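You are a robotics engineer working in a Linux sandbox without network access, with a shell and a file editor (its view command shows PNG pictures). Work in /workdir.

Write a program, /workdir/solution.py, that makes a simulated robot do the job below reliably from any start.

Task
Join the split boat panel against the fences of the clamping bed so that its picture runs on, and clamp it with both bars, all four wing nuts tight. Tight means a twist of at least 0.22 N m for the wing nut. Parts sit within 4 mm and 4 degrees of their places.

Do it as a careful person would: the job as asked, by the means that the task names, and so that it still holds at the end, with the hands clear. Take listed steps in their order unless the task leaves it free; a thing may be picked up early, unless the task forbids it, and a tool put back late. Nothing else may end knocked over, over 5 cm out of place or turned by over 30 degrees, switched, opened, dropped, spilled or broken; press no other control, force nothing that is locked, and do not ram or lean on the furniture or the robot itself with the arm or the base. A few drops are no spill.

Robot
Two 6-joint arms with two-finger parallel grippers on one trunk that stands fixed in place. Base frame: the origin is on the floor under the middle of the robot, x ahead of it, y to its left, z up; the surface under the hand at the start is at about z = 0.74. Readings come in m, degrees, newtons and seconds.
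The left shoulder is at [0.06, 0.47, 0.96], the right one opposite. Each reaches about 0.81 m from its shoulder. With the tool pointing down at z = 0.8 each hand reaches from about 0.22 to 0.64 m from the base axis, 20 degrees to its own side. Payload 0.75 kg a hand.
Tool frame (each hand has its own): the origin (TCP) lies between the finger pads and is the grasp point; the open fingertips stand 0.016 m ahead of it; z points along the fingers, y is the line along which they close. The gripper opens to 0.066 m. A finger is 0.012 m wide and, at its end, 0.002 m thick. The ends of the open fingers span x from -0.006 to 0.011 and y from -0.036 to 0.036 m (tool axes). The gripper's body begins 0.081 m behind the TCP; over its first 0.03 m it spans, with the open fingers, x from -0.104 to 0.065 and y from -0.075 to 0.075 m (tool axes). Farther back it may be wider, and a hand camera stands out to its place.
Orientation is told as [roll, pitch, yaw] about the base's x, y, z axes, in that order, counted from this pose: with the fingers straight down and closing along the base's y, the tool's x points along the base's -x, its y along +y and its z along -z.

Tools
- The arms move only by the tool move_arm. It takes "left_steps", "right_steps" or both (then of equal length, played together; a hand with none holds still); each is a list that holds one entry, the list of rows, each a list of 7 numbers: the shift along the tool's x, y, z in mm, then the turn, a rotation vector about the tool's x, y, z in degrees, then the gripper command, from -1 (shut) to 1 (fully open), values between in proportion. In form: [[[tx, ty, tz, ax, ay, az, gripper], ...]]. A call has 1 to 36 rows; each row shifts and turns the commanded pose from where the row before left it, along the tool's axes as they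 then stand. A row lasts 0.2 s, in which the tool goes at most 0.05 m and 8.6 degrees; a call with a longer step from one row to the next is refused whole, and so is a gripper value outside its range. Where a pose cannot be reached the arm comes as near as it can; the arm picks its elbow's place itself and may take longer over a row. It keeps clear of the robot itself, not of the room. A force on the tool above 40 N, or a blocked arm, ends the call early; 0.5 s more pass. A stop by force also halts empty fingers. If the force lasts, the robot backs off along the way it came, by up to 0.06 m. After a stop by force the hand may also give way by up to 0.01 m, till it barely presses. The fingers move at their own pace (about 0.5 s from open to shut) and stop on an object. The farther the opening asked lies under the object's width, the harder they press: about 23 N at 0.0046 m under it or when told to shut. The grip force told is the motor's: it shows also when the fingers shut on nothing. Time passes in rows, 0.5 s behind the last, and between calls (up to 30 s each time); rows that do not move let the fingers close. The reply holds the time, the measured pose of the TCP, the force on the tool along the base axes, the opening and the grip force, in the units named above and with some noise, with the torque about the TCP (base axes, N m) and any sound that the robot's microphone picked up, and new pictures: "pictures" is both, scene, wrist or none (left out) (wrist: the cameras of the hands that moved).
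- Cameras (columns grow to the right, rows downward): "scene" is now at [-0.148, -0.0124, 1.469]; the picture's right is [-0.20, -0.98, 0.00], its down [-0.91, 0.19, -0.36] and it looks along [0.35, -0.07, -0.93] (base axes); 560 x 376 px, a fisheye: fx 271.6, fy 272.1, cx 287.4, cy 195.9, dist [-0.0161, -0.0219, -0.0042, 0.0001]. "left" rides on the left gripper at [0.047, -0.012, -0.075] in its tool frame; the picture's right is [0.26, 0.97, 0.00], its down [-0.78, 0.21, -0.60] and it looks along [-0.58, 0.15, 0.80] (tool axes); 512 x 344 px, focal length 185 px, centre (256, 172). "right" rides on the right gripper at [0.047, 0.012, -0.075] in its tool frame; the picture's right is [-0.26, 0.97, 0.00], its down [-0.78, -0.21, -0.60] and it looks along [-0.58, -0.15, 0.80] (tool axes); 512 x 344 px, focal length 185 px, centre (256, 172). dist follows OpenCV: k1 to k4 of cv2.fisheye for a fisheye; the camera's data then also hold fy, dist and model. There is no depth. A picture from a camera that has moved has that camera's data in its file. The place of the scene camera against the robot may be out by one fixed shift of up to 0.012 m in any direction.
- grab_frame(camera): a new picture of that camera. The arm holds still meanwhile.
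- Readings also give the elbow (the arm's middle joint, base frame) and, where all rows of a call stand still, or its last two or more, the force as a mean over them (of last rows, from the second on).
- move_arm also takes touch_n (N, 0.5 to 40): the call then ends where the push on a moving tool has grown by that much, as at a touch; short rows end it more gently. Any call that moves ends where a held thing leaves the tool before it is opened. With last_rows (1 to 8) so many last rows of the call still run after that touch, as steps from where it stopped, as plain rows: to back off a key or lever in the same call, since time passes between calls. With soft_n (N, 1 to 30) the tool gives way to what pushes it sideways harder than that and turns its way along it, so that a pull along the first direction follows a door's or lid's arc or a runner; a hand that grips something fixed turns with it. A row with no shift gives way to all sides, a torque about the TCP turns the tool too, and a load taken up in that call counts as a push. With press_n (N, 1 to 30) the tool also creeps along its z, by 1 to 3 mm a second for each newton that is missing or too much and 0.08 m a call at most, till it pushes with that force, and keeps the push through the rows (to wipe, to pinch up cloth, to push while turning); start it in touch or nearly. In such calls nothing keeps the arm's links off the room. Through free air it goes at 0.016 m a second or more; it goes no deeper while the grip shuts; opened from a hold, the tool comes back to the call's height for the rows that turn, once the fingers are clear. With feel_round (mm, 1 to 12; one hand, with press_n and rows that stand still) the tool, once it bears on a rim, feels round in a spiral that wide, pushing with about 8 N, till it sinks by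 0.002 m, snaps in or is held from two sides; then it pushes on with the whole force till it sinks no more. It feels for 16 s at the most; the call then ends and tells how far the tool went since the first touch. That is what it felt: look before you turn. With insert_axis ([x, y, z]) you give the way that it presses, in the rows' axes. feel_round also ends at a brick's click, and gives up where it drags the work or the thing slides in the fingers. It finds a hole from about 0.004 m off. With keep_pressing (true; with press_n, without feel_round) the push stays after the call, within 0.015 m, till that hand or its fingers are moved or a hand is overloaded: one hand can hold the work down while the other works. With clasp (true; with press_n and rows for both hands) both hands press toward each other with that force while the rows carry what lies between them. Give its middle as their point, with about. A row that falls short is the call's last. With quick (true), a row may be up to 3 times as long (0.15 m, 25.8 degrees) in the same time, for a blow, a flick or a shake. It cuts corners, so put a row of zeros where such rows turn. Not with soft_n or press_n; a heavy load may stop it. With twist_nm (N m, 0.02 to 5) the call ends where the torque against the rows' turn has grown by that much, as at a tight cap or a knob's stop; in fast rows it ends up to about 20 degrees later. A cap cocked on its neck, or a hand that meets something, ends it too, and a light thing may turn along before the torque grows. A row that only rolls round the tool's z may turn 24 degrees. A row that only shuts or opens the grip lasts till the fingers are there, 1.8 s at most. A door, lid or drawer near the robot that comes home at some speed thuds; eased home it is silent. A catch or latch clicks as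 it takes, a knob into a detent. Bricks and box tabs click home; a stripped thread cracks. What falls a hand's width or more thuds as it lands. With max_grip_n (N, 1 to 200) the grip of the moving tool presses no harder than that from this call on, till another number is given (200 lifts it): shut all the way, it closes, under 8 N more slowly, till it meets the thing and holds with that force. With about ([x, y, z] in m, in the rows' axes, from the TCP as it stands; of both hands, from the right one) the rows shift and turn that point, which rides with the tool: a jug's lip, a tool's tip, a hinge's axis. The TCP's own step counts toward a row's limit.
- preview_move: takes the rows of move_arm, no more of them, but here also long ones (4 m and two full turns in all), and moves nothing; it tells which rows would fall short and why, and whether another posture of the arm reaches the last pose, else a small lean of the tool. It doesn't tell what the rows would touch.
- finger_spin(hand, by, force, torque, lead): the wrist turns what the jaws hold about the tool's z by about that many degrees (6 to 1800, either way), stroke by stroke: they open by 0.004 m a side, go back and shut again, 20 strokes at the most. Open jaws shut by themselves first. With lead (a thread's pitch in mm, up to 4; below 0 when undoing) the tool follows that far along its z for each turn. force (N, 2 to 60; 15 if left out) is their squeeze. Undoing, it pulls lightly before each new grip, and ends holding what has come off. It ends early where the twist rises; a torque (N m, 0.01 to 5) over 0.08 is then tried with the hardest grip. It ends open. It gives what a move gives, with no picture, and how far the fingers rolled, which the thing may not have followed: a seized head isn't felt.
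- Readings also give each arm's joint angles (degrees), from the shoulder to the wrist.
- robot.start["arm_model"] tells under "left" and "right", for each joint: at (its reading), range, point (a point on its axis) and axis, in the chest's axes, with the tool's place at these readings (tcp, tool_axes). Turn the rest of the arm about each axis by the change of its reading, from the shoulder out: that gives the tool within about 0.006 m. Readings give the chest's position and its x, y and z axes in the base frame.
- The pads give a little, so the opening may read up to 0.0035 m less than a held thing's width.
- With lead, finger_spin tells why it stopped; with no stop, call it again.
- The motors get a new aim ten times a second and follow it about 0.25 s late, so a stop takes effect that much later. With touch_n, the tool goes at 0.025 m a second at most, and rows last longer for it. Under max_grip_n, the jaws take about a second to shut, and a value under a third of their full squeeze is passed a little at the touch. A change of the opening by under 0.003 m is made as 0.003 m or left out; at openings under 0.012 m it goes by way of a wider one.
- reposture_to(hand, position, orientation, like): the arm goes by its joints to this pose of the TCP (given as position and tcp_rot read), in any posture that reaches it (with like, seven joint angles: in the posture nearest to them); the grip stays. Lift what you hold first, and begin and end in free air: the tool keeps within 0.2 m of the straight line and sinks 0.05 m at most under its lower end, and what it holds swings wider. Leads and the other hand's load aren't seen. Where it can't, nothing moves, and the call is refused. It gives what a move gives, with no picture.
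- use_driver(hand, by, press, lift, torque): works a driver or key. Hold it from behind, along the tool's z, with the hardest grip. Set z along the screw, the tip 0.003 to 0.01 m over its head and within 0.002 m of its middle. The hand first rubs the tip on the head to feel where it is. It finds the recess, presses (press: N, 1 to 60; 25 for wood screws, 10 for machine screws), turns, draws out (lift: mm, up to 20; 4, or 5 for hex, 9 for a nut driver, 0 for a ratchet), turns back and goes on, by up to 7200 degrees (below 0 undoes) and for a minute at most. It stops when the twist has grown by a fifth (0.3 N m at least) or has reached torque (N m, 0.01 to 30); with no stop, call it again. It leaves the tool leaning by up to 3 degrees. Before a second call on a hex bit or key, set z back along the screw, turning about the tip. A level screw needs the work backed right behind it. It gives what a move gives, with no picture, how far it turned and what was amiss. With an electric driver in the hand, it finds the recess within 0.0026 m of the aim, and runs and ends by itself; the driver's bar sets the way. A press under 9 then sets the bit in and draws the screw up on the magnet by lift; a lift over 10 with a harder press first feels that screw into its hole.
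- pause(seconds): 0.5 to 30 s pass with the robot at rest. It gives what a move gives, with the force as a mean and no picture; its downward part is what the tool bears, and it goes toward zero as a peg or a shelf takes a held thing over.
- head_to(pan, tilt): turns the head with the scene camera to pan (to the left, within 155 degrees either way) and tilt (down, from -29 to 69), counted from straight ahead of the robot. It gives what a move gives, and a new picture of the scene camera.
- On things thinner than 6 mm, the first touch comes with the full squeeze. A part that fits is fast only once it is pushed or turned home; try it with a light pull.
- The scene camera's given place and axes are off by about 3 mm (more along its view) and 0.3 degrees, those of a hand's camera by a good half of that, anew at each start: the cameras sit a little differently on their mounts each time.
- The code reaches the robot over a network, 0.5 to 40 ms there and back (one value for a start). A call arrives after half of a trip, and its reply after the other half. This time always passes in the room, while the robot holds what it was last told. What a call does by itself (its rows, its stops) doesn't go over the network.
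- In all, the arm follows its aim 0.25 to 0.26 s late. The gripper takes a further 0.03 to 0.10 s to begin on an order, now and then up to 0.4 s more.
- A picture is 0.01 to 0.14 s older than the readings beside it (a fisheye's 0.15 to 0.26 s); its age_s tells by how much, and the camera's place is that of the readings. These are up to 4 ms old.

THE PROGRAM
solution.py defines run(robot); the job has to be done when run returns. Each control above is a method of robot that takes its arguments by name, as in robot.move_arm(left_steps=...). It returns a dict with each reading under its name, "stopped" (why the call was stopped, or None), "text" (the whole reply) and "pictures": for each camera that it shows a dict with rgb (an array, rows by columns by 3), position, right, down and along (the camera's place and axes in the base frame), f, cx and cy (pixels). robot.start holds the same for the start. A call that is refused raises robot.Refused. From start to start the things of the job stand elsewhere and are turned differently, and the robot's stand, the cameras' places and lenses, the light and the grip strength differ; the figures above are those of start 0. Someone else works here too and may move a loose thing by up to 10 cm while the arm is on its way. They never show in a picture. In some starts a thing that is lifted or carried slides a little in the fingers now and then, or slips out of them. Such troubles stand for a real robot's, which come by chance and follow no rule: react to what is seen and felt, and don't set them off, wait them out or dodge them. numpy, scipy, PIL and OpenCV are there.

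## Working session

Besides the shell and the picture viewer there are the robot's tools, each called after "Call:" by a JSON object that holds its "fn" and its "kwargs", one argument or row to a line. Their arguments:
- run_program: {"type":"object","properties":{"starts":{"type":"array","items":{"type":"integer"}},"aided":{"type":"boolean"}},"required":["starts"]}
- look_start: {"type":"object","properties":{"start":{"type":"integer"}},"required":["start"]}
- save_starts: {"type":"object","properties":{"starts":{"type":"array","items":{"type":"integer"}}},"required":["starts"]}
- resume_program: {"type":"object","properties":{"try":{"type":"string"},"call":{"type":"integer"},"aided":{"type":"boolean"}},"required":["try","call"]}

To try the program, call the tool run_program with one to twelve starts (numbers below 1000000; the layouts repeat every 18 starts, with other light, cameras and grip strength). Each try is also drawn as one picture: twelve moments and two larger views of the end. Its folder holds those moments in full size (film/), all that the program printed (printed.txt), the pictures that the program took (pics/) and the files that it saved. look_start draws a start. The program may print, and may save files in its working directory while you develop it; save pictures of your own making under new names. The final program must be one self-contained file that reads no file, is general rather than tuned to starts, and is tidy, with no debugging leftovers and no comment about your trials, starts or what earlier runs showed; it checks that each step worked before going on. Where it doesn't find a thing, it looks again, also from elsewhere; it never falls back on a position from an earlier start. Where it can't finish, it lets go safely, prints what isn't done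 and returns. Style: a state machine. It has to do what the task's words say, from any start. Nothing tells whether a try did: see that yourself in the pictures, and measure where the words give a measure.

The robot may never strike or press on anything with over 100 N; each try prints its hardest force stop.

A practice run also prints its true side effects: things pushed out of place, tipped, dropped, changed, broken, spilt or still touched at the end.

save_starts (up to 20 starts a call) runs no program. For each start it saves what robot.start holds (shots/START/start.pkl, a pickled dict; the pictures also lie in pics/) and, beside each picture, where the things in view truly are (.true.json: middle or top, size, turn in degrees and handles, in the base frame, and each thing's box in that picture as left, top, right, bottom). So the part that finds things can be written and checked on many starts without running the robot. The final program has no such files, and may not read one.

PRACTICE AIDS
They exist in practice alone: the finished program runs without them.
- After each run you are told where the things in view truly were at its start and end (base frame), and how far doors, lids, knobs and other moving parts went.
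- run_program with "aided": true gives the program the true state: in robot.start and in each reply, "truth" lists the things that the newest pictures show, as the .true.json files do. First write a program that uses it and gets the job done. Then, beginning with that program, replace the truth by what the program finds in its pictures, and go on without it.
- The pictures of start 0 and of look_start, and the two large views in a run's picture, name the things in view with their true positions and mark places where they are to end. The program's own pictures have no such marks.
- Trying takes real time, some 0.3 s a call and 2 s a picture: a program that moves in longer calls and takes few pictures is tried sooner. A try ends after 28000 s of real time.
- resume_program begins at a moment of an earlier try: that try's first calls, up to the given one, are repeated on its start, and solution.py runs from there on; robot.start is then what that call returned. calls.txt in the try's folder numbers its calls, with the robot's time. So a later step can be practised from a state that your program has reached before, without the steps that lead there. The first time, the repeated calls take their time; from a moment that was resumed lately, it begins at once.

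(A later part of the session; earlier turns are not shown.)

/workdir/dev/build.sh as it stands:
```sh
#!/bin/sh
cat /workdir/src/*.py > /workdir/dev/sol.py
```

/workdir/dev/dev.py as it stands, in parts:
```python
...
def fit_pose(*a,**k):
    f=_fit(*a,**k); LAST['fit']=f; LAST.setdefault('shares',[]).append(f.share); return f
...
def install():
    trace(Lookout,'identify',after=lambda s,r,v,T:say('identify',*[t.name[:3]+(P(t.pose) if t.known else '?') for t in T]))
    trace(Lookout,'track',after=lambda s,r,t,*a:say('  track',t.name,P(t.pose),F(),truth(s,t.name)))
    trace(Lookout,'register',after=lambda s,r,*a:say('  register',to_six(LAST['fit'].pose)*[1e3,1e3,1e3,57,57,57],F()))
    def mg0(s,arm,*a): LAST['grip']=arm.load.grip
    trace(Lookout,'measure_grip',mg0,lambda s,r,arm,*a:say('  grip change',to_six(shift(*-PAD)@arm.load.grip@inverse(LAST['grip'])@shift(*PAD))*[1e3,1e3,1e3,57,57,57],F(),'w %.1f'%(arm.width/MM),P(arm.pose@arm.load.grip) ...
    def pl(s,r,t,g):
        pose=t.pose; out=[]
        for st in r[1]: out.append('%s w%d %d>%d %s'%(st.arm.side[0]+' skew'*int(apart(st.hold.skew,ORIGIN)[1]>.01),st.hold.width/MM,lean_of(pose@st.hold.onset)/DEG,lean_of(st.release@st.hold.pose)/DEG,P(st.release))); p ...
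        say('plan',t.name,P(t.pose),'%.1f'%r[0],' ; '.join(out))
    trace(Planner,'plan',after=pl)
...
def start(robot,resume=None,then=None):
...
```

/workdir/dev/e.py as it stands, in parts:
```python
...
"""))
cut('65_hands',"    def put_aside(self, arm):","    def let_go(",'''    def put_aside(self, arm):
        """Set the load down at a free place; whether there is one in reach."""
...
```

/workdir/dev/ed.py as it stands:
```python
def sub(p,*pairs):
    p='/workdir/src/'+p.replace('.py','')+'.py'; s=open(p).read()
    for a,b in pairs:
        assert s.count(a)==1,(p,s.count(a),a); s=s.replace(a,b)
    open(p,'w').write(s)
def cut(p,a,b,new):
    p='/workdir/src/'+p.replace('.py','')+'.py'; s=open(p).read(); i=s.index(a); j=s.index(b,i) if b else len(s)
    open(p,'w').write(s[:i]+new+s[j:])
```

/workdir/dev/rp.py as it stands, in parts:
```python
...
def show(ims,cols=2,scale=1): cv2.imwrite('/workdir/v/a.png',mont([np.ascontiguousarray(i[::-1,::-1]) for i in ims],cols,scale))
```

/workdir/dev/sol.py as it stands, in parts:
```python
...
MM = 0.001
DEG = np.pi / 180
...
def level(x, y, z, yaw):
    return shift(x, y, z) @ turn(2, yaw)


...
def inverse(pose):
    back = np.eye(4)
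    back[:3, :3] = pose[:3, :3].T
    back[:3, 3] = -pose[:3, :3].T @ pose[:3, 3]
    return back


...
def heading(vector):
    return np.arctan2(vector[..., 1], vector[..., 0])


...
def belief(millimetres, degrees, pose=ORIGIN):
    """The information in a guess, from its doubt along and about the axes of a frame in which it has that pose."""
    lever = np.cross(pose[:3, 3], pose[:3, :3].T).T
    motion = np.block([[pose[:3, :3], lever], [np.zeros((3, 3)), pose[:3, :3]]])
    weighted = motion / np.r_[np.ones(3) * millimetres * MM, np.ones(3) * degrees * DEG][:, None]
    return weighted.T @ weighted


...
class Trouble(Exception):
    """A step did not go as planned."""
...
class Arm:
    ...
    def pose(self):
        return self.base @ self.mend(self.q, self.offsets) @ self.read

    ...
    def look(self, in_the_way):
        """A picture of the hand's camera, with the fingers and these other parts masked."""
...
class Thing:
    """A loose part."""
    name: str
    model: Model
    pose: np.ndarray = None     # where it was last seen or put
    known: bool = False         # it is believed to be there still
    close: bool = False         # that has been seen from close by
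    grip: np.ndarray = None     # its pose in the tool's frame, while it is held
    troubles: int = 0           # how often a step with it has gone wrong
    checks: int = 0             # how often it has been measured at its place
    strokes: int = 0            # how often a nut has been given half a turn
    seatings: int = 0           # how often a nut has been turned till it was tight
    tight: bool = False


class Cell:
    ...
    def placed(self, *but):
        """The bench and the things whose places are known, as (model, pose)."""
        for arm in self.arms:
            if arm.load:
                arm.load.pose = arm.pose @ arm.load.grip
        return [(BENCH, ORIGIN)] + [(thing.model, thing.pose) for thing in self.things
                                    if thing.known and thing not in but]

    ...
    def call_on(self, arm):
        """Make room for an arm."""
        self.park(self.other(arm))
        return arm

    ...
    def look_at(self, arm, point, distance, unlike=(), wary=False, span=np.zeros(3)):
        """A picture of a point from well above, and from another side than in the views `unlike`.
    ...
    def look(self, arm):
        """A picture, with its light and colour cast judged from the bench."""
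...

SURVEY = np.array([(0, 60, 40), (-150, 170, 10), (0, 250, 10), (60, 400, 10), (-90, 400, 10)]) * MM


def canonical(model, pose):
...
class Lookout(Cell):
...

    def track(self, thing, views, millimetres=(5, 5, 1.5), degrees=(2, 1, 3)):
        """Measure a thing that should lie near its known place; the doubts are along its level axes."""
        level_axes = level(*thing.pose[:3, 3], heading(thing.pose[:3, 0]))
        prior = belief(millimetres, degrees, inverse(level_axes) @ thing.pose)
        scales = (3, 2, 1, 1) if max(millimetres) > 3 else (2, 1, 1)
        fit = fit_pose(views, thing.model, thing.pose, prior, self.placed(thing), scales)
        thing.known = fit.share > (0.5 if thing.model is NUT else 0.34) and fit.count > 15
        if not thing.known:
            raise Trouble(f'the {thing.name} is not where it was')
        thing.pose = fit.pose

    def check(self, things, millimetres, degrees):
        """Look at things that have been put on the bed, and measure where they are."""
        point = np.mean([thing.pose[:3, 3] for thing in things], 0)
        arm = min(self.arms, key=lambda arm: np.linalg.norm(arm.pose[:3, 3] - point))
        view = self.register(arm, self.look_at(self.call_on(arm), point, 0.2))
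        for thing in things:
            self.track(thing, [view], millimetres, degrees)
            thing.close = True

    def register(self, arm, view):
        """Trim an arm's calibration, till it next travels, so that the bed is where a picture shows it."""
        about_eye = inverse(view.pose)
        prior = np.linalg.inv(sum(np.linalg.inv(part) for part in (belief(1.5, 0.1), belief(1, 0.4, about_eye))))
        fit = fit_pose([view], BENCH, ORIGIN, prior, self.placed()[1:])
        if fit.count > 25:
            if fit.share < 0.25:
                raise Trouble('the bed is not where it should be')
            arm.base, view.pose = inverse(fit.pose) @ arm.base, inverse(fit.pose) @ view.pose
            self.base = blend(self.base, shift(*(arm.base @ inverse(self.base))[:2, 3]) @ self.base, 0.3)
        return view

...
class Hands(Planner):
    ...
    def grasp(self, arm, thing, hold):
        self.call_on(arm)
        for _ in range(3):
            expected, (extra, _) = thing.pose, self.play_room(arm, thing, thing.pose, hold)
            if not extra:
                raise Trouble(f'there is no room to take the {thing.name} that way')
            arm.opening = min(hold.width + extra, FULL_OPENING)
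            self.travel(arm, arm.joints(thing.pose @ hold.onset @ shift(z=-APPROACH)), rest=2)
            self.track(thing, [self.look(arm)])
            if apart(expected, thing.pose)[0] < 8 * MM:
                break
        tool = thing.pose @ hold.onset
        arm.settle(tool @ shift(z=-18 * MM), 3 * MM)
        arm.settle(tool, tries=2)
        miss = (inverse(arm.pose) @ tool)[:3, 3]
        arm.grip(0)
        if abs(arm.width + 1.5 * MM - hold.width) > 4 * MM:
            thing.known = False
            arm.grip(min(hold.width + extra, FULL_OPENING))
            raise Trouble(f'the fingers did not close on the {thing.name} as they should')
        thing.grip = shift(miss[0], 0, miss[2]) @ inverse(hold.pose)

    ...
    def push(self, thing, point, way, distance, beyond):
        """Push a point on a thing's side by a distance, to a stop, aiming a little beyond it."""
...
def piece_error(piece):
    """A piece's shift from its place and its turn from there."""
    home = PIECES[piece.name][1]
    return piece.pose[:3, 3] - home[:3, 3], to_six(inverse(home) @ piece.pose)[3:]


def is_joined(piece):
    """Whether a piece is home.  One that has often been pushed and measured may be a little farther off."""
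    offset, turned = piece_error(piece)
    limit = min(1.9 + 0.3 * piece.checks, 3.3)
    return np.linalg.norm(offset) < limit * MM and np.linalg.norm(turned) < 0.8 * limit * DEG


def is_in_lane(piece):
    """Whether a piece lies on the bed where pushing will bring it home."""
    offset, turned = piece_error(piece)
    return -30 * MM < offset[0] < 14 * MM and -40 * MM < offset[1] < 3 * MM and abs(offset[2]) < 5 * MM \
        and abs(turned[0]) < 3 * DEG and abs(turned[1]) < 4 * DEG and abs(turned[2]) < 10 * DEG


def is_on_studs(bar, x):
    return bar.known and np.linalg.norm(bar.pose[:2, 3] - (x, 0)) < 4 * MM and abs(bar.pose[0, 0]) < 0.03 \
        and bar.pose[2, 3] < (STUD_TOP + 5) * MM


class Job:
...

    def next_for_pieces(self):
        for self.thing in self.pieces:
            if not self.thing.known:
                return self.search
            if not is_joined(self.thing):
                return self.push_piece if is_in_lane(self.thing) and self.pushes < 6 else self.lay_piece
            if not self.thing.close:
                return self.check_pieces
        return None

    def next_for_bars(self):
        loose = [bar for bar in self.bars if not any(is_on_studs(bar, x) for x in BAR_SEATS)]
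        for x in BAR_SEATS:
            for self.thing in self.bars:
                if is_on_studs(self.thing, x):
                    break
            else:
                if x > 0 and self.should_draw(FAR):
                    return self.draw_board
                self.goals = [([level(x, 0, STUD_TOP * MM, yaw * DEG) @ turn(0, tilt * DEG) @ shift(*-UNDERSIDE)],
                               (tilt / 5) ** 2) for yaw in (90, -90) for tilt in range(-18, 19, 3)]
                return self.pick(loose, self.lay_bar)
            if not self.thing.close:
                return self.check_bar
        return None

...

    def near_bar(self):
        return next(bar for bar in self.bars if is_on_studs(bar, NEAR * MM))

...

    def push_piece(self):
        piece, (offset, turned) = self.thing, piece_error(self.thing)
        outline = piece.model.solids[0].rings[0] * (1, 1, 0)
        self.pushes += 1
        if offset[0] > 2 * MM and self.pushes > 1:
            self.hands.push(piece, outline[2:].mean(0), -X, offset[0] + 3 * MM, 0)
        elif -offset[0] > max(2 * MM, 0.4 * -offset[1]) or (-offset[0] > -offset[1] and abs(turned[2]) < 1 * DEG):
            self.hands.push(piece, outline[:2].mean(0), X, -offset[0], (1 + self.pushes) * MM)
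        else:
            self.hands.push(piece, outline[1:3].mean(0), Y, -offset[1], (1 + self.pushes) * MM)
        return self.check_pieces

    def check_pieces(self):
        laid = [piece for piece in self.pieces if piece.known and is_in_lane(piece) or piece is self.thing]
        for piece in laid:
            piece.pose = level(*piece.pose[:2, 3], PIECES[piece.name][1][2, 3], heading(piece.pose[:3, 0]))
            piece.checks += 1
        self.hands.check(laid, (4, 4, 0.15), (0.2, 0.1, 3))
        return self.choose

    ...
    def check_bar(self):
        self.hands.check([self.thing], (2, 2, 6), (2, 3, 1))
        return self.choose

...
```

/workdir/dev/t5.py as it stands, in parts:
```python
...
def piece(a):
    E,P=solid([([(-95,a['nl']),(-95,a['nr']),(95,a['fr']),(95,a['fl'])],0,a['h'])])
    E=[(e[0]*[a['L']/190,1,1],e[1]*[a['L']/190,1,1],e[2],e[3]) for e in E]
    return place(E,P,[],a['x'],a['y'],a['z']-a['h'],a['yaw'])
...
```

```bash
cd /workdir; cat src/34_find.py src/32_search.py
```

```text
SEARCHED = (0.33, 0.6)      # how far from the bed's middle things are looked for
SCATTER = np.r_[np.eye(3), -np.eye(3)] * 12 * MM


def brassiness(tones):
    """How much tones look like brass, from 0 to 1."""
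    bright, red, yellow = np.moveaxis(tones, -1, 0)
    glare = np.maximum(bright - 4.9, 0)
    return np.clip((yellow + 0.1 * glare - 0.08) / 0.12, 0, 1) * np.clip((red + 0.5 * glare + 0.02) / 0.06, 0, 1)


class Patch:
    """A small window of a picture, square to the line of sight to a point: where it shows brass."""
    CELL, HALF = 2 * MM, 18

    def __init__(self, view, point, others):
        self.eye = view.pose[:3, 3]
        sight = unit(point - self.eye)
        across = unit(np.cross(sight, view.pose[:3, 1]))
        self.axes = np.array([across, np.cross(sight, across)])
        self.grid = np.stack(np.meshgrid(*[np.arange(-self.HALF, self.HALF + 1)] * 2, indexing='ij'), -1)
        points = point + self.grid @ self.axes * self.CELL
        pixels = view.project(points)
        depth, behind, _ = cast(others, self.eye, unit(points - self.eye).reshape(-1, 3))
        vague = (brassiness(tone(behind)) > 0.5) | (depth < np.linalg.norm(point - self.eye) - 25 * MM)
        self.shown = view.shows(pixels) & ~vague.reshape(pixels.shape[:2])
        self.brass = brassiness(view.tones(pixels)) * self.shown
        self.point = point

    def blob(self):
        """Keep the blob nearest the middle; the point of the window at its centre."""
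        count, labels = cv2.connectedComponents(cv2.dilate(np.uint8(self.brass > 0.5), np.ones((2, 2), np.uint8)))
        nearness = np.bincount(labels.ravel(), (self.brass * np.exp(-np.sum(self.grid ** 2, -1) / 100)).ravel())
        self.brass = self.brass * (labels == 1 + nearness[1:].argmax()) if count > 1 else self.brass
        return self.point + np.tensordot(self.brass, self.grid) / (self.brass.sum() + 1e-6) @ self.axes * self.CELL

    def overlap(self, points):
        """For each cloud of points, the intersection over union of its outline with the brass."""
        size = 2 * self.HALF + 1
        cells = np.clip(np.round((points - self.point) @ self.axes.T / self.CELL).astype(int) + self.HALF, 0, size - 1)
        drawn = np.zeros((len(points), size, size), bool)
        drawn[np.arange(len(points))[:, None], cells[..., 0], cells[..., 1]] = True
        both = np.tensordot(drawn, self.brass)
        return both / (np.sum(drawn & self.shown, (1, 2)) + self.brass.sum() - both + 1e-6)


@functools.cache
def nut_attitudes():
    """Attitudes of a nut about its middle, spread evenly, and a cloud of points inside it in each."""
    grid = np.stack(np.meshgrid(*(np.arange(a, b, 1.4 * MM) for a, b in zip(NUT.low, NUT.high))), -1).reshape(-1, 3)
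    gaps = NUT.gap(grid)
    cloud = grid[(gaps < -0.6 * MM) & (gaps > -2 * MM)] - NUT_MIDDLE
    poses = [turn(2, yaw) @ turn(0, tilt * DEG) @ turn(2, spin * DEG)
             for tilt in range(0, 181, 18) for spin in range(0, 180, 18)
             for yaw in np.linspace(0, 2 * np.pi, 1 + int(20 * np.sin(tilt * DEG)), endpoint=False)]
    return np.array(poses), np.array([carry(pose, cloud) for pose in poses], np.float32)


def facing_views(views, points, most=3):
    """The nearest pictures that show most of these points, newest first among equals."""
    def shown(view):
        ahead = (points - view.pose[:3, 3]) @ view.pose[:3, 2] > 0.02
        return np.mean(view.shows(view.project(points)) & ahead)

    worth = [shown(view) ** 3 / np.linalg.norm(view.pose[:3, 3] - points.mean(0)) for view in views]
    return [views[k] for k in np.argsort(worth)[::-1][:most] if worth[k] > 0.4]


def from_above(placed, points):
    """The height and the colour of what lies topmost at each point; the table where nothing does."""
    depth, colours, _ = cast(placed, 50 * Z, unit(points.reshape(-1, 3) - 50 * Z))
    heights = 50 + unit(points.reshape(-1, 3) - 50 * Z)[:, 2] * depth
    return np.maximum(heights, -BOARD_DROP * MM).reshape(points.shape[:-1]), colours.reshape(points.shape)


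def unrest(model, pose, others):
    """How far a thing at that pose would float in the air or stick in the others."""
    points = np.r_[model.skin, model.skin * 0.2 + (model.low + model.high) * 0.4]
    return abs(clearance(carry(pose, points), [*others, (TABLE, ORIGIN)]))


def nut_spots(views, others):
    """Points at which the pictures show a blob of brass, the most likely first."""
    spots = []
    for view in views:
        chart = Chart([view], shift(z=6 * MM), SEARCHED, 2.5 * MM)
        brass = np.float32(brassiness(chart.tones) * (chart.best > 0))
        score = cv2.GaussianBlur(brass, (0, 0), 3.5) - cv2.blur(brass, (31, 31))
        peaks = (score == cv2.dilate(score, np.ones((13, 13), np.uint8))) & (score > 0.15)
        for point, worth in zip(chart.points[peaks], score[peaks] * chart.best[peaks]):
            _, behind, _ = cast(others, view.pose[:3, 3], unit(point - view.pose[:3, 3] + SCATTER))
            if brassiness(tone(behind)).mean() < 0.3 and SURROUNDS.gap(point + 20 * MM * Z) > -10 * MM:
                spots.append((worth, point))
    found = []
    for _, point in sorted(spots, key=lambda spot: -spot[0]):
        if all(np.linalg.norm(point - other) > 25 * MM for other in found):
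            found.append(point)
    return found


def fit_nut(views, point, others):
    """Fits of a nut that lies near a point, whatever its attitude."""
    views = facing_views(views, point + SCATTER)
    if not views:
        return []
    for _ in range(2):
        patches = [Patch(view, point, others) for view in views]
        matrix = np.diag([0.01, 0.01, 0.05])
        target = matrix @ np.r_[point[:2], from_above(others, point)[0] + 10 * MM]
        for patch in patches:
            middle = patch.blob()
            across = patch.axes.T @ patch.axes * min(1, patch.brass.sum() / 60)
            matrix, target = matrix + across, target + across @ middle
        point = np.linalg.solve(matrix, target)
    attitudes, clouds = nut_attitudes()
    scores = np.mean([patch.overlap(clouds + np.float32(point)) for patch in patches], 0)
    fits = []
    while len(fits) < 5 and scores.max() > 0.25:
        k = scores.argmax()
        scores[np.sum(attitudes[:, :3, :3] * attitudes[k, :3, :3], (1, 2)) > 2.7] = 0
        fit = fit_pose(views, NUT, shift(*point) @ attitudes[k] @ shift(*-NUT_MIDDLE),
                       belief(4, 14), others, (1.4, 1, 1))
        cloud = carry(fit.pose, clouds[0] + NUT_MIDDLE)
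        likeness = np.mean([patch.overlap(cloud[None]) for patch in patches])
        fit.worth = fit.share + likeness - unrest(NUT, fit.pose, others) / (30 * MM)
        fits.append(fit)
    return fits


def rested(model, place, stance, others):
    """The poses in which a long thing would come to rest if it were let down at a level place."""
    corners = carry(stance, model.corners)
    spots = np.c_[every(*np.linspace(corners.min(0), corners.max(0), 9).T[:2]).T, np.zeros(81)]
    heights = from_above(others, carry(place, spots))[0]
    planes = [linprog((0, middle, 1), -(spots + Z), -heights, bounds=(None, None)).x for middle in (-6 * MM, 6 * MM)]
    return [place @ shift(z=height - place[2, 3]) @ turn(1, -np.arctan(along)) @ turn(0, np.arctan(across))
            @ shift(z=-corners[:, 2].min()) @ stance for along, across, height in np.unique(np.round(planes, 3), axis=0)]


def fit_long(views, model, others, faces):
    """Fits of a piece or a bar where it may lie, rolled about its length by one of these angles."""
    chart = Chart(views, shift(z=17 * MM), SEARCHED, 3 * MM)
    colours = BOARD_GREY, TABLE_WOOD, TABLE_GREEN, from_above(others, chart.points)[1]
    ground = np.min([chart.unlike(tone(np.float32(colour))) for colour in colours], 0).clip(0, 0.8)
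    ground[SURROUNDS.gap(chart.points) < -20 * MM] = 0
    yaws = np.arange(0, 180 if model is BAR else 360, 6) * DEG
    fits = []
    for stance in turn(0, np.array(faces) * DEG):
        for likeness, place in chart.match(model, stance, ground, yaws, 5):
            for guess in rested(model, place, stance, others) if likeness > -0.18 else ():
                near = facing_views(views, carry(guess, model.skin[::20]), 4)
                if near:
                    fit = fit_pose(near, model, guess, belief(8, (8, 3, 5)), others, (3, 2, 1, 1))
                    fit.worth = fit.share + likeness - unrest(model, fit.pose, others) / (30 * MM)
                    fits.append(fit)
    return fits
class Chart:
    """A level plane as pictures show it from above, in cells laid out along a frame's x and y."""

    def __init__(self, views, plane, reach, cell):
        self.plane, self.cell = plane, cell
        self.spots = np.stack(np.meshgrid(*(np.arange(-r, r, cell) for r in reach), [0], indexing='ij'), -1)[:, :, 0]
        self.points = carry(plane, self.spots)
        self.tones = np.zeros(self.points.shape, np.float32)
        self.best = np.zeros(self.points.shape[:2])
        for view in views:
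            sight = self.points - view.pose[:3, 3]
            pixels = view.project(self.points)
            worth = -sight[..., 2] / np.sum(sight ** 2, -1) * view.shows(pixels) * (sight @ view.pose[:3, 2] > 0.02)
            better = worth > self.best
            self.best[better] = worth[better]
            self.tones[better] = view.tones(pixels)[better]

    def unlike(self, tones):
        """How little each cell looks like a colour, from 0 to 1."""
        doubt = TONE_DOUBT + np.linalg.norm(tones[..., 1:], axis=-1, keepdims=True) * np.array([0, 0.12, 0.15])
        distance = np.sum(((self.tones - tones) / doubt) ** 2, -1)
        return (distance / (distance + 4)).astype(np.float32)

    def correlate(self, model, reach, yaws):
        """Where the fine detail is most like that around the middle of a model: (score, pose)."""
        def detail(tones):
            mixed = np.float32(tones * (1, 4, 2))
            return mixed - cv2.GaussianBlur(mixed, (0, 0), 6)

        spots, seen = Chart([], ORIGIN, reach, self.cell).spots, detail(self.tones)
        drawings = [cv2.GaussianBlur(from_above([(model, turn(2, yaw))], spots)[1], (0, 0), 0.8) for yaw in yaws]
        scores = np.array([cv2.matchTemplate(seen, detail(tone(drawn)), cv2.TM_CCOEFF_NORMED) for drawn in drawings])
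        k, i, j = np.unravel_index(scores.argmax(), scores.shape)
        return scores.max(), self.plane @ level(*(self.spots[i, j] - spots[0, 0]), yaws[k])

    def match(self, model, stance, ground, yaws, count):
        """The best places of a model against the costs of what else may lie there: (score, pose)."""
        half = int(np.linalg.norm(carry(stance, model.corners)[:, :2], axis=1).max() / self.cell) + 1
        steps = np.arange(-half, half + 1) * self.cell
        below = np.stack(np.meshgrid(steps, steps, [-9.0], indexing='ij'), -1).reshape(-1, 3)
        _, colours, which = cast([(model, stance)], 9 * Z, unit(below))
        kinds, kind = np.unique(colours.round(), axis=0, return_inverse=True)
        kind = np.where(which < 0, -1, kind.ravel()).reshape(len(steps), -1)
        area = np.sum(kind >= 0)
        layers = [((kind == k).astype(np.float32) / area, np.where(self.best > 0, ground - self.unlike(tone(colour)), -0.4))
                  for k, colour in enumerate(kinds) if np.sum(kind == k) > 0.02 * area]
        scores = []
        for yaw in yaws:
            turning = cv2.getRotationMatrix2D((half, half), yaw / DEG, 1)
            scores.append(sum(cv2.filter2D(gain, -1, cv2.warpAffine(shape, turning, shape.shape))
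                              for shape, gain in layers))
        scores, found = np.array(scores), []
        for _ in range(count):
            k, i, j = np.unravel_index(scores.argmax(), scores.shape)
            found.append((scores[k, i, j], self.plane @ level(*self.spots[i, j], yaws[k])))
            near = np.linalg.norm(self.spots - self.spots[i, j], axis=-1) < 0.45 * half * self.cell
            scores[np.abs(wrap(yaws - yaws[k]))[:, None, None] < np.where(near, 40 * DEG, 0)] = -1
        return found
```

```bash
cd /workdir; grep -n "guide\|dip from\|grip change\|let go\|aimed" runs/040_start78/out.txt | awk -F: '{print $2}' | awk '$1>330' | sed 's/  */ /g' | cut -c1-200 | head -70
```

```text
 332 776 grip change [ 0.5 0.11 -0.31 -0.11 -0.67 -0.26] s0.50 n243 w 25.0 (-54.3,0.7,86.5|90.2/0.8) TRUE (-54,0,86|90/1) (-156,-161,10|-90/0)
 336 780 aimed [-0.51 -0.03 0.19]
 337 782 dip from [-53.92 1.35 76.33] asked 63.0 got [-57.34 -0.04 66.37] F [-3.3 -3.1 6.3] w 25.3
 341 786 dip from [-56.96 0.44 63.86] asked 60.0 got [-56.86 0.34 63.66] F [-7.1 -5.6 4.1] w 25.3
 343 786 grip change [-0.61 -0.12 1.07 -0.69 -0.09 0.18] s0.55 n256 w 25.3 (-57.0,0.4,72.3|89.4/1.6) TRUE (-57,-1,73|90/3) (-156,-161,10|-90/0)
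 347 793 dip from [-57.13 -0.76 58.65] asked 60.0 got [-57.36 -0.21 58.21] F [ 5.9 4.3 -5.3] w 25.3
 349 793 grip change [ 1.39 -0.02 -0.19 -0.56 -3.45 -0.09] s0.49 n238 w 25.3 (-55.6,1.0,69.9|89.3/5.4) TRUE (-56,0,69|89/5) (-155,-160,10|-90/0)
 353 801 dip from [-56.28 -0.06 61.85] asked 60.0 got [-56.78 0.03 61.04] F [-3.2 -3.1 2.2] w 25.3
 355 801 grip change [-0.88 -0.71 2.11 -0.58 1.07 0.67] s0.52 n259 w 25.3 (-57.3,1.2,68.7|88.2/4.1) TRUE (-57,1,70|89/6) (-155,-160,10|-90/0)
 356 804 guide asked (-55.0,0.0,91.0|90.0/0.0) got (-54.7,3.1,91.0|89.7/0.1) F [14.2 11.6 -5.5] tw 0.00
 361 806 grip change [-0.17 0.3 0.05 -0.03 0.12 0.02] s0.52 n264 w 25.3 (-55.6,-1.0,85.0|90.1/0.3) TRUE (-56,-2,87|91/2) (-155,-160,10|-90/0)
 365 810 aimed [ 1.1 -0.34 -2.02]
 366 812 dip from [-52.22 0.16 76.65] asked 63.0 got [-55.17 0.06 65.94] F [-11.6 -8.3 1.4] w 25.3
 370 817 dip from [-55.38 0.07 65.44] asked 60.0 got [-55.18 -0.23 64.74] F [4.1 2.4 3.2] w 25.3
 372 817 grip change [ 0.27 -0.11 -0.76 0.26 -0.31 -0.18] s0.53 n260 w 25.3 (-55.0,-0.1,75.0|90.4/0.2) TRUE (-55,-1,76|91/1) (-155,-160,10|-90/0)
 373 819 guide asked (-55.0,0.0,91.0|90.0/0.0) got (-55.7,1.4,92.2|90.5/0.7) F [ 1.5 1.9 -7.3] tw -0.05
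 378 822 grip change [-0.73 0.16 1.24 0.07 0.14 -0.1 ] s0.51 n256 w 25.3 (-57.3,-0.2,81.9|90.4/0.3) TRUE (-57,-1,84|91/1) (-155,-160,10|-90/0)
 382 826 aimed [ 0.01 0.58 -0.41]
 383 827 dip from [-55.22 0.5 71.43] asked 63.0 got [-56.55 0.76 66.87] F [-1.7 -2. 3. ] w 25.3
 387 832 dip from [-55.29 0.23 63.26] asked 60.0 got [-56.03 0.19 60.11] F [-1.3 -2.5 3. ] w 25.3
 389 832 grip change [ 0.55 -0.18 -1.03 0.11 -0.63 -0.04] s0.52 n254 w 25.3 (-55.7,-0.1,71.1|90.0/1.6) TRUE (-56,-1,72|90/2) (-155,-160,10|-90/0)
 390 834 guide asked (-55.0,0.0,50.0|90.0/0.0) got (-54.0,1.3,51.5|89.9/0.2) F [3.2 1.3 4.1] tw -0.08
 391 835 dip from [-54.02 1.36 41.51] asked 38.0 got [-54.55 1.67 39.5 ] F [1.1 0.9 5.4] w 25.3
 391 835 let go (-54.5,1.6,49.5|89.8/0.5)
 412 883 grip change [-1.15 0.84 3.34 -0.25 1.73 0.79] s0.28 n83 w 25.3 (54.3,-1.2,87.4|-91.3/2.1) TRUE (-55,1,50|90/0) (52,-2,83|90/3)
 419 890 grip change [-1.73 -0.69 1.57 0.28 -1.86 -0.87] s0.52 n200 w 25.0 (54.4,-0.1,80.9|-89.3/3.8) TRUE (-55,1,50|90/0) (53,0,81|91/4)
 423 894 aimed [-0.46 0.1 -1.94]
 424 895 dip from [54.93 0.31 68.68] asked 63.0 got [53.87 0.46 66.73] F [-0.3 -1.7 2.6] w 25.0
 428 900 dip from [53.57 -0.04 64.15] asked 60.0 got [53.52 -0.05 64.13] F [-7.6 -5.5 3.9] w 25.3
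 430 900 grip change [-0.49 0.29 -0.09 -0.23 -1.31 0.3 ] s0.56 n216 w 25.3 (53.0,0.4,74.0|-90.8/4.5) TRUE (-55,1,50|90/0) (52,0,73|89/4)
 434 907 dip from [52.26 0.67 59.8 ] asked 60.0 got [52.31 0.66 59.78] F [-16.2 -8.8 1.4] w 25.3
 436 907 grip change [ 1.55 0.01 1.37 -0.3 -2.73 0.34] s0.49 n234 w 25.3 (52.1,2.7,68.7|-91.2/6.7) TRUE (-55,0,50|90/0) (51,1,68|89/6)
 440 915 dip from [50.96 1.19 57.56] asked 60.0 got [51.8 1.47 60.1 ] F [23.3 12.7 -5.9] w 25.3
 442 915 grip change [-0.23 -0.41 1.82 -0.77 -0.39 0.58] s0.50 n242 w 25.3 (51.9,2.8,68.1|-92.3/7.1) TRUE (-55,0,50|90/0) (51,1,70|88/7)
 443 918 guide asked (54.5,-0.0,91.0|-90.0/3.0) got (53.0,1.5,90.6|-90.1/3.2) F [15.4 8.9 -5.8] tw -0.03
 446 918 grip change [-1.6 -0.02 -1.02 0.31 0.34 0.25] s0.47 n238 w 25.3 (53.7,-0.6,86.4|-89.8/3.0) TRUE (-55,0,50|90/0) (53,-1,87|90/3)
 450 923 aimed [ 0.54 -0.83 -1.04]
 451 924 dip from [56.67 0.11 74.98] asked 63.0 got [54.08 -0.33 65.41] F [-20.8 -9.8 2.2] w 25.3
 455 929 dip from [54.41 -0.45 63.08] asked 60.0 got [54.2 -0.27 62.36] F [-17.8 -7.5 0. ] w 25.3
 457 929 grip change [ 2.02 0.63 -1.85 0.3 -1.49 -0.73] s0.55 n217 w 25.3 (54.5,-0.2,74.6|-89.7/2.8) TRUE (-54,0,50|90/0) (54,-1,73|90/3)
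 461 936 dip from [54.85 -0.98 61.82] asked 60.0 got [54.8 -0.97 61.57] F [13.5 6.2 1.3] w 25.3
 463 936 grip change [ 3.08 0.37 3.1 0.03 -0.75 0.35] s0.53 n201 w 25.3 (54.6,3.6,71.7|-89.7/3.2) TRUE (-54,0,50|90/0) (54,-1,70|90/3)
 467 945 dip from [55.23 2.24 62.58] asked 60.0 got [55.1 2.12 62.31] F [-2.8 -2.5 1.8] w 25.3
 469 945 grip change [-1.43 -0.13 -2.85 -0.4 -0.5 0.21] s0.55 n203 w 25.3 (55.3,0.3,73.0|-90.0/3.5) TRUE (-54,1,50|90/0) (54,-1,71|90/3)
 470 947 guide asked (54.5,-0.0,91.0|-90.0/3.0) got (56.7,0.4,90.8|-90.5/3.4) F [20.5 11.6 -6.5] tw 0.02
 474 949 grip change [ 0.16 -0.01 -0.4 0.32 -2.74 -0.65] s0.51 n184 w 25.3 (54.5,0.4,83.3|-89.6/4.7) TRUE (-54,1,50|90/0) (53,0,80|90/5)
 478 953 aimed [ 0.34 0.51 -0.31]
 479 955 dip from [56.32 0.73 79.19] asked 63.0 got [53.87 -0.5 69.03] F [-17.3 -9. 4.2] w 25.3
 483 960 dip from [55.24 -0.05 66.06] asked 60.0 got [55.29 0.04 66.15] F [1.2 0.7 3.7] w 25.3
 485 960 grip change [-0.71 -0.11 0.46 0.32 -0.97 -0.2 ] s0.58 n208 w 25.3 (54.3,0.4,74.8|-90.1/5.2) TRUE (-54,1,50|90/0) (53,0,72|90/5)
 489 966 dip from [54.81 -0.15 62.67] asked 60.0 got [54.83 -0.15 62.57] F [-5.6 -2.3 2.5] w 25.3
 491 966 grip change [ 0.07 0.07 -0.01 -0.02 -1.92 0.24] s0.56 n197 w 25.3 (54.5,0.5,72.2|-90.2/6.5) TRUE (-54,1,50|90/0) (53,0,70|90/6)
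 495 975 dip from [54.11 -0.58 60.93] asked 60.0 got [54.11 -0.58 60.93] F [1.1 1.3 2.4] w 25.3
 497 975 grip change [ 0.86 -0.01 1.39 -0.62 -0.58 0.67] s0.48 n215 w 25.3 (53.9,1.7,70.1|-91.1/7.0) TRUE (-54,1,50|90/0) (53,0,68|89/6)
 498 977 guide asked (54.5,-0.0,91.0|-90.0/3.0) got (54.3,-0.9,89.4|-90.3/3.2) F [21.6 10.7 -6.8] tw 0.01
 501 978 grip change [ 0.17 0.41 -0.46 0.05 -1.36 -0.16] s0.55 n200 w 25.3 (55.0,-0.8,84.9|-90.0/3.5) TRUE (-54,1,50|90/0) (54,-2,82|90/4)
 505 982 aimed [0.2 0.56 0.15]
 506 984 dip from [58.23 1.82 78.7 ] asked 63.0 got [57.61 1.7 70.82] F [-3.3 -1.9 2.9] w 25.3
 510 989 dip from [56.05 0.83 65.37] asked 60.0 got [56.82 0.54 64.97] F [-6.8 -3.6 2.6] w 25.3
 512 989 grip change [-0.21 -0.22 -0.18 0.45 0.77 -0.56] s0.55 n202 w 25.3 (56.2,0.9,75.2|-89.6/3.5) TRUE (-54,1,50|90/0) (55,0,72|90/4)
 513 991 guide asked (54.5,-0.0,91.0|-90.0/3.0) got (56.2,-0.2,91.9|-90.1/3.3) F [20.2 9.1 -7.9] tw -0.05
 518 994 grip change [-0.54 -0.41 -0. 0.09 -0.11 0.03] s0.56 n203 w 25.3 (54.4,-1.4,83.5|-89.8/3.1) TRUE (-54,1,50|90/0) (53,-2,81|90/4)
 522 998 aimed [ 0.45 -0.12 -0.52]
 523 1000 dip from [55.16 -0.93 73.55] asked 63.0 got [54.84 -0.43 68.08] F [-11.9 -4.5 6.5] w 25.3
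 527 1004 dip from [55.01 -0.7 64.49] asked 60.0 got [55.01 -0.6 64.39] F [10.1 6. 3.4] w 25.3
 529 1004 grip change [ 0.22 0.46 0.28 0.35 -1.24 -0.46] s0.61 n223 w 25.3 (54.7,-0.0,73.7|-89.7/3.0) TRUE (-54,1,50|90/0) (53,-1,71|90/3)
 533 1011 dip from [55.2 -1.31 61.76] asked 60.0 got [55.56 -1.33 61.75] F [-7.5 -0.8 2.6] w 25.3
 535 1011 grip change [ 0.38 -0.35 0.87 0.15 0.02 -0.06] s0.59 n213 w 25.3 (55.0,-0.1,71.5|-89.7/2.9) TRUE (-54,0,50|90/0) (53,-1,69|90/3)
 536 1014 guide asked (55.0,0.0,50.0|-90.0/0.0) got (56.2,0.2,52.2|-90.3/0.1) F [-19.8 -8.8 6.1] tw -0.00
 537 1015 dip from [56.2 0.24 42.18] asked 38.0 got [56.22 0.37 42.3 ] F [-9.5 -3.1 4.7] w 25.3
```

```bash
cd /workdir/dev; python3 - <<'E'
from ed import *
cut('55_keep','    def track(self','    def register(self','''    def track(self, thing, views, millimetres=(5, 5, 1.5), degrees=(2, 1, 3)):
        """Measure a thing that should lie near its known place, with doubts along its level axes; whether it does."""
        level_axes = level(*thing.pose[:3, 3], heading(thing.pose[:3, 0]))
        prior = belief(millimetres, degrees, inverse(level_axes) @ thing.pose)
        scales = (3, 2, 1, 1) if max(millimetres) > 3 else (2, 1, 1)
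        fit = fit_pose(views, thing.model, thing.pose, prior, self.placed(thing), scales)
        if found := fit.share > LEAST_SHARE.get(thing.model, 0.28) and fit.count > 15:
            thing.pose = fit.pose
        return found

    def check(self, things, millimetres, degrees):
        """Measure things that have been put on the bed, from other sides too if need be; those that don't show."""
        point = np.mean([thing.pose[:3, 3] for thing in things], 0)
        arm, views = min(self.arms, key=lambda arm: np.linalg.norm(arm.pose[:3, 3] - point)), []
        while things and len(views) < 3:
            views.append(self.register(arm, self.look_at(self.call_on(arm), point, 0.2, views)))
            for thing in things:
                thing.close = self.track(thing, views, millimetres, degrees)
            things = [thing for thing in things if not thing.close]
        return things

''')
sub('55_keep',("(-90, 400, 10)]) * MM\n","(-90, 400, 10)]) * MM\nLEAST_SHARE = {NUT: 0.5, BAR: 0.18}     # of a thing's edges; glare hides many of a bar's\n"),
("    def track(self, thing","    def lose(self, thing):\n        thing.known = False\n        raise Trouble(f'the {thing.name} is not where it was')\n\n    def track(self, thing"))
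sub('65_hands',("            self.track(thing, [self.look(arm)])\n","            if not self.track(thing, [self.look(arm)]):\n                self.lose(thing)\n"))
sub('90_job',("        self.hands.check(laid, (4, 4, 0.15), (0.2, 0.1, 3))\n","""        for self.thing in self.hands.check(laid, (4, 4, 0.15), (0.2, 0.1, 3)):
            self.thing.close = self.is_covered()
            if not self.thing.close:
                self.hands.lose(self.thing)
"""),
("        self.hands.check([self.thing], (2, 2, 6), (2, 3, 1))\n","        if self.hands.check([self.thing], (2, 2, 6), (2, 3, 1)):\n            self.hands.lose(self.thing)\n"),
("    def near_bar(self):","    def is_covered(self):\n        \"\"\"Whether a bar lies over the pieces.\"\"\"\n        return any(is_on_studs(bar, x) for bar in self.bars for x in BAR_SEATS)\n\n    def near_bar(self):"),
("""        for self.thing in self.pieces:
            if not self.thing.known:
                return self.search
            if not is_joined(self.thing):
""","""        for self.thing in self.pieces:
            if not self.thing.known:
                return self.search
            if self.is_covered() and self.pushes > 3:
                continue
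            if not is_joined(self.thing):
"""))
E
grep -n "pushes" /workdir/src/*.py; cat /workdir/src/60_plan.py
```

```text
/workdir/src/65_hands.py:4:    """Takes, carries, sets down and pushes things."""
/workdir/src/90_job.py:41:        self.thing, self.goals, self.pushes, self.troubles = None, [], 0, 0
/workdir/src/90_job.py:71:            if self.is_covered() and self.pushes > 3:
/workdir/src/90_job.py:74:                return self.push_piece if is_in_lane(self.thing) and self.pushes < 6 else self.lay_piece
/workdir/src/90_job.py:169:            self.pushes = self.thing.checks = 0
/workdir/src/90_job.py:175:        self.pushes += 1
/workdir/src/90_job.py:176:        if offset[0] > 2 * MM and self.pushes > 1:
/workdir/src/90_job.py:179:            self.hands.push(piece, outline[:2].mean(0), X, -offset[0], (1 + self.pushes) * MM)
/workdir/src/90_job.py:181:            self.hands.push(piece, outline[1:3].mean(0), Y, -offset[1], (1 + self.pushes) * MM)
# ------------------------------------------------------------------------------------ planning

APPROACH = 50 * MM       # how far back along the fingers the hand comes in from
HOVER = 30 * MM          # how far over its place a load is measured
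FITS = np.array([(20, 1.5, 0), (13, 1.5, 0), (7, 1.5, 0.7), (7, 0, 4), (7, -2.5, 8)]) * (MM, MM, 1)     # play, room, cost
SKEWS = [turn(0, a * DEG) @ turn(1, b * DEG) for a in (0, 25, -25) for b in (0, 18, -18)]


@dataclass
class Hold:
    """A way to hold a thing: the tool's pose in its frame.  Only a firm hold takes it to its place."""
    pose: np.ndarray
    width: float
    cost: float
    firm: bool
    skew: np.ndarray = field(default_factory=ORIGIN.copy)

    @property
    def onset(self):
        """The tool's pose before the fingers close.  A small thing that is taken askew turns in them."""
        pad = carry(self.pose, PAD)
        return shift(*pad) @ self.skew @ shift(*-pad) @ self.pose


@dataclass
class Transfer:
    """One pick and place.  The thing is let go at `release`; on a relay it comes to lie at `rest`."""
    arm: Arm
    hold: Hold
    release: np.ndarray
    rest: np.ndarray


@functools.cache
def holds_of(model):
    def about(place, width, most, cost=0.0, firm=True, back=0):
        return [Hold(place @ turn(1, np.pi - lean * DEG) @ turn(2, flip) @ shift(*-PAD - back * MM * Z), width, cost, firm)
                for lean in range(-most, most + 1, 10) for flip in (0, np.pi)]

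    if model is NUT:
        by_boss = about(ORIGIN, 18.6 * MM, 60)
        for hold in by_boss:
            hold.pose[2, 3] += 2.8 * MM - carry(hold.pose, FINGERS[1].corners)[:, 2].min()
        by_wing_tips = about(level(0, 0, 18 * MM, np.pi / 2), 42 * MM, 140, firm=False)
        by_faces = [about(shift(z=5.5 * MM) @ turn(0, -np.pi / 2), 11 * MM, 50, 0.5 + 0.1 * back, False, back)
                    for back in (1, 4.5)]
        return sum(by_faces, by_boss + by_wing_tips)
    holds = []
    for roll in (0, np.pi / 2) if model is BAR else (0,):
        x, y, z = carry(turn(0, roll), model.corners).T
        ends = [x.min(), x.max()]
        left, right = ([side(y[x * end > 0]) for end in ends] for side in (np.max, np.min))
        middles = np.add(left, right) / 2
        for along in np.array([0, -15, 15, -30, 30, -45, 45]) * MM:
            place = level(along, np.interp(along, ends, middles), z.max() - 8 * MM, np.diff(middles)[0] / np.ptp(x))
            holds += about(turn(0, -roll) @ place, np.interp(along, ends, np.subtract(left, right)), 60,
                           (along / (30 * MM)) ** 2, firm=not roll)
    return holds


def relays(thing, others):
    """Free flat places for a thing to wait at: (release pose, resting pose, cost)."""
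    model = thing.model
    if model is NUT:
        xs, ys, step = (-150, -80, 0), (-330, -260, -195, -60, 0, 60, 195, 260, 330), 30
        half, rim, ways = np.array([24, 24]) * MM, 10 * MM, [(tilt, 0) for tilt in (0, -12, 12, -24, 24)] + [(90, 90)]
    else:
        xs, ys, step = (-150, -110, -70, -35, 0), (-300, -240, *range(-200, 201, 25), 240, 300), 15
        half, rim, ways = model.high[:2], 9 * MM, [(0, 0)]
        if model is BAR and abs(thing.pose[2, 2]) < 0.7:
            ways += [(36, 0), (144, 0)]
    x, y, yaw = every(xs, ys, range(0, 360, step))
    places = level(x * MM, y * MM, 0, yaw * DEG)
    chart = Chart([], ORIGIN, SEARCHED, 3 * MM)
    relief = from_above(others, chart.spots)[0]

    def heights(reach):
        grid = every(*(np.linspace(-r, r, 2 + int(r / (2 * MM))) for r in reach)).T
        cells = (places[:, None, :2, 3] + grid @ places[:, :2, :2].transpose(0, 2, 1) + SEARCHED) / chart.cell
        return relief[tuple(np.moveaxis(cells.round().astype(int), -1, 0))]

    tops = heights(half + rim).max(1)
    free = (heights(np.minimum(half * 0.6, 14 * MM)).min(1) > tops - 1.5 * MM) & (tops > -1 * MM) & (tops < 45 * MM)
    overhang = np.mean(heights(half) < tops[:, None] - 1.5 * MM, 1)
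    found = []
    for place, top, loose in zip(places[free], tops[free], overhang[free]):
        cost = np.linalg.norm(place[:2, 3] - thing.pose[:2, 3]) + 10 * top + 2 * loose
        for tilts in np.array(ways) * DEG:
            poses = [place @ shift(z=top - carry(stance, model.corners)[:, 2].min()) @ stance for stance in turn(0, tilts)]
            found.append((*poses, cost + 4 * np.sin(tilts[0] - tilts[1]) ** 2))
    return found


class Planner(Lookout):
    """Chooses arms, holds and relays that bring a thing to its place."""

    def play_room(self, arm, thing, pose, hold):
        """How much wider than a thing the fingers can open around it, and the cost of so tight a fit.

        The fingertips may graze what the thing rests on.  Without room for the hand the cost is infinite.
        """
        tool, scenery = pose @ hold.onset, self.scenery(thing)
        way_in = [arm.joints(tool @ shift(z=-back)) for back in (0, APPROACH / 3, APPROACH)]
        way_up = [arm.joints(shift(z=height) @ tool) for height in (HOVER / 2, HOVER)]
        if any(q is None for q in way_in + way_up):
            return 0, np.inf
        sunk = np.clip(-clearance(carry(pose, thing.model.corners), scenery), 0, 4 * MM)
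        scenery = [(model, shift(z=-sunk - 1.5 * MM) @ place) for model, place in scenery]
        if clearance(carry(tool, PALM.skin), scenery) > 4 * MM:
            for extra, needed, cost in FITS:
                opening = min(hold.width + extra, FULL_OPENING)
                if all(arm.room(q, scenery + [(thing.model, pose)], opening) > needed for q in way_in) \
                        and all(arm.room(q, scenery, hold.width) > needed for q in way_up):
                    return extra, cost
        return 0, np.inf

    def strains(self, thing, poses):
        """How awkward each hold is for each arm, with a thing at each of these poses."""
        tools = np.array([hold.pose for hold in holds_of(thing.model)])
        table = np.zeros((2, len(poses), len(tools)), np.float32)
        for first in range(0, len(poses), 40):
            part = np.array(poses[first:first + 40])[:, None]
            tool = part @ tools
            bottom, hand_bottom = ((pose[..., 2, :3] @ model.corners.T).min(-1) + pose[..., 2, 3]
                                   for pose, model in ((part, thing.model), (tool, PALM)))
            possible = (hand_bottom > bottom + 4 * MM) & (tool[..., 2, 2] < -np.cos(62 * DEG))
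            for arm, rows in zip(self.arms, table[:, first:first + 40]):
                sight = tool[possible][:, 2, :3] @ unit(arm.camera[:3, 3] - PAD)
                rows[:], rows[possible] = np.inf, arm.strain(tool[possible]) + 0.8 * (1 - sight)
        return table

    def onsets(self, thing):
        """For each arm and hold, the cost of taking a thing as it lies, and the hold with the skew that it needs."""
        holds = holds_of(thing.model)
        costs, skewed = np.full((2, len(holds)), np.inf), {}
        for skew in SKEWS if thing.model is NUT else SKEWS[:1]:
            strains = self.strains(thing, [thing.pose @ skew])[:, 0] + apart(skew, ORIGIN)[1] / (7 * DEG)
            for a, h in np.argwhere(strains < costs):
                hold = replace(holds[h], skew=skew)
                cost = strains[a, h] + self.play_room(self.arms[a], thing, thing.pose, hold)[1]
                if cost < costs[a, h]:
                    costs[a, h], skewed[a, h] = cost, hold
            if costs.min() < 5:
                break
        return costs, skewed

    def plan(self, thing, goals):
        """The cost and the transfers of the easiest way to one of the goals.

        A goal is a list of poses through which the thing is led in one hold, and a cost.
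        After repeated troubles with a thing, chance has a say, so that other holds are tried.
        """
        holds = holds_of(thing.model)
        releases, rests, costs = zip(*((way[0], None, cost) for way, cost in goals), *relays(thing, self.placed(thing)))
        starts = (thing.pose, *rests[len(goals):])
        put = self.strains(thing, releases)
        worst = np.max([self.strains(thing, poses) for poses in zip(*(way for way, _ in goals))], 0)
        put[:, :len(goals)] += np.where([hold.firm for hold in holds], 0.5 * worst, np.inf)
        put += np.float32(costs)[:, None]
        get = self.strains(thing, starts)
        get[:, 0], skewed = self.onsets(thing)
        get += np.float32([4 + hold.cost for hold in holds])
        get += np.clip(thing.troubles - 1, 0, 3) * np.random.default_rng(thing.troubles).random(get[:, :1].shape)

        @functools.cache
        def roomy(taking, a, k, h):
            table, poses = (get, starts) if taking else (put, releases)
            if self.play_room(self.arms[a], thing, poses[k], holds[h])[1] > 1:
                table[a, k, h] = np.inf
            return np.isfinite(table[a, k, h])

        for _ in range(600):
            ahead = np.where(np.arange(len(releases)) < len(goals), 0, np.inf).astype(np.float32)
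            for _ in range(4):
                onward = put + ahead[:, None]
                totals = get + onward.min(1)[:, None]
                ahead[len(goals):] = totals.min((0, 2))[1:]
            if not np.isfinite(totals[:, 0].min()):
                break
            steps, start = [], 0
            while len(steps) < 4:
                a, h = np.unravel_index(totals[:, start].argmin(), totals[:, start].shape)
                k = onward[a, :, h].argmin()
                if not (start == 0 or roomy(True, a, start, h)) & roomy(False, a, k, h):
                    break
                steps.append(Transfer(self.arms[a], holds[h] if start else skewed[a, h], releases[k], rests[k]))
                if k < len(goals):
                    return totals[:, 0].min(), steps
                start = k - len(goals) + 1
        return np.inf, []
```

```bash
cd /workdir/dev; python3 - <<'E'
from ed import *
cut('90_job','    def next_for_pieces(self):','    def next_for_bars(self):','''    def next_for_pieces(self):
        for self.thing in self.pieces:
            if not self.thing.known:
                return self.search
            if is_joined(self.thing):
                if not self.thing.close:
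                    return self.check_pieces
            elif is_in_lane(self.thing) and self.thing.pushes < 6:
                return self.push_piece
            elif not self.is_covered():
                return self.lay_piece
        return None

''')
cut('90_job','    def push_piece(self):','    def check_pieces(self):','''    def push_piece(self):
        """Push a piece along its length, or else the row of pieces from its open side."""
        piece, (offset, turned) = self.thing, piece_error(self.thing)
        piece.pushes += 1
        beyond = (1 + piece.pushes) * MM
        if offset[0] > 2 * MM and piece.pushes > 1:
            self.hands.push(piece, side_of(piece, 2), -X, offset[0] + 3 * MM, 0)
        elif -offset[0] > max(2 * MM, 0.4 * -offset[1]) or (-offset[0] > -offset[1] and abs(turned[2]) < 1 * DEG):
            self.hands.push(piece, side_of(piece, 0), X, -offset[0], beyond)
        else:
            *_, last = itertools.takewhile(is_in_lane, self.pieces[self.pieces.index(piece):])
            self.hands.push(last, side_of(last, 1), Y, -piece_error(last)[0][1], beyond)
        return self.check_pieces

''')
sub('90_job',("self.thing, self.goals, self.pushes, self.troubles = None, [], 0, 0","self.thing, self.goals, self.troubles = None, [], 0"),
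("            self.pushes = self.thing.checks = 0","            self.thing.pushes = self.thing.checks = 0"),
("if piece.known and is_in_lane(piece) or piece is self.thing]","if is_in_lane(piece) or piece is self.thing]"),
('''    """Whether a piece lies on the bed where pushing will bring it home."""
''','''    """Whether a piece lies on the bed where pushing will bring it home."""
    if not piece.known:
        return False
'''),
("def is_joined(piece):",'''def side_of(piece, number):
    """The middle of a piece's side: 0 is its near end, 1 its right cut and 2 its far end."""
    return piece.model.solids[0].rings[0][number:number + 2].mean(0) * (1, 1, 0)


def is_joined(piece):'''))
sub('50_cell',("    checks: int = 0 ","    pushes: int = 0             # how often a piece has been pushed since it was laid\n    checks: int = 0 "))
E
sed -i "s/trace(Lookout,'track',after=lambda s,r,t,\*a:say('  track',t.name/trace(Lookout,'track',after=lambda s,r,t,*a:say('  track' if r else '  TRACK FAILED',t.name/" dev.py
sh build.sh; cat > /workdir/solution.py <<'E'
import sys; sys.path.insert(0,'/workdir/dev'); import dev
def run(robot): dev.start(robot)
E
python3 -c "import dev"; cat sm.sh
```

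```text
# summary of runs: sh dev/sm.sh 031 042
for n in $(seq -f %03g $1 ${2:-$1}); do for d in /workdir/runs/${n}_*; do s=${d##*start}; echo "== ${d##*/} L$((s%18)) $(tail -1 $d/out.txt) T=$(grep -c TURNED $d/out.txt)"; grep -A1 'Trouble:' $d/out.txt | grep -v '^--' | grep -v '^sol' | awk '/^Trouble/{t=$0;next} {print "  ",$1,$2,t}' | cut -c1-150; grep 'Error\|END\|Not done\|joined and' $d/out.txt | grep -v raise| cut -c1-200; done; done
```

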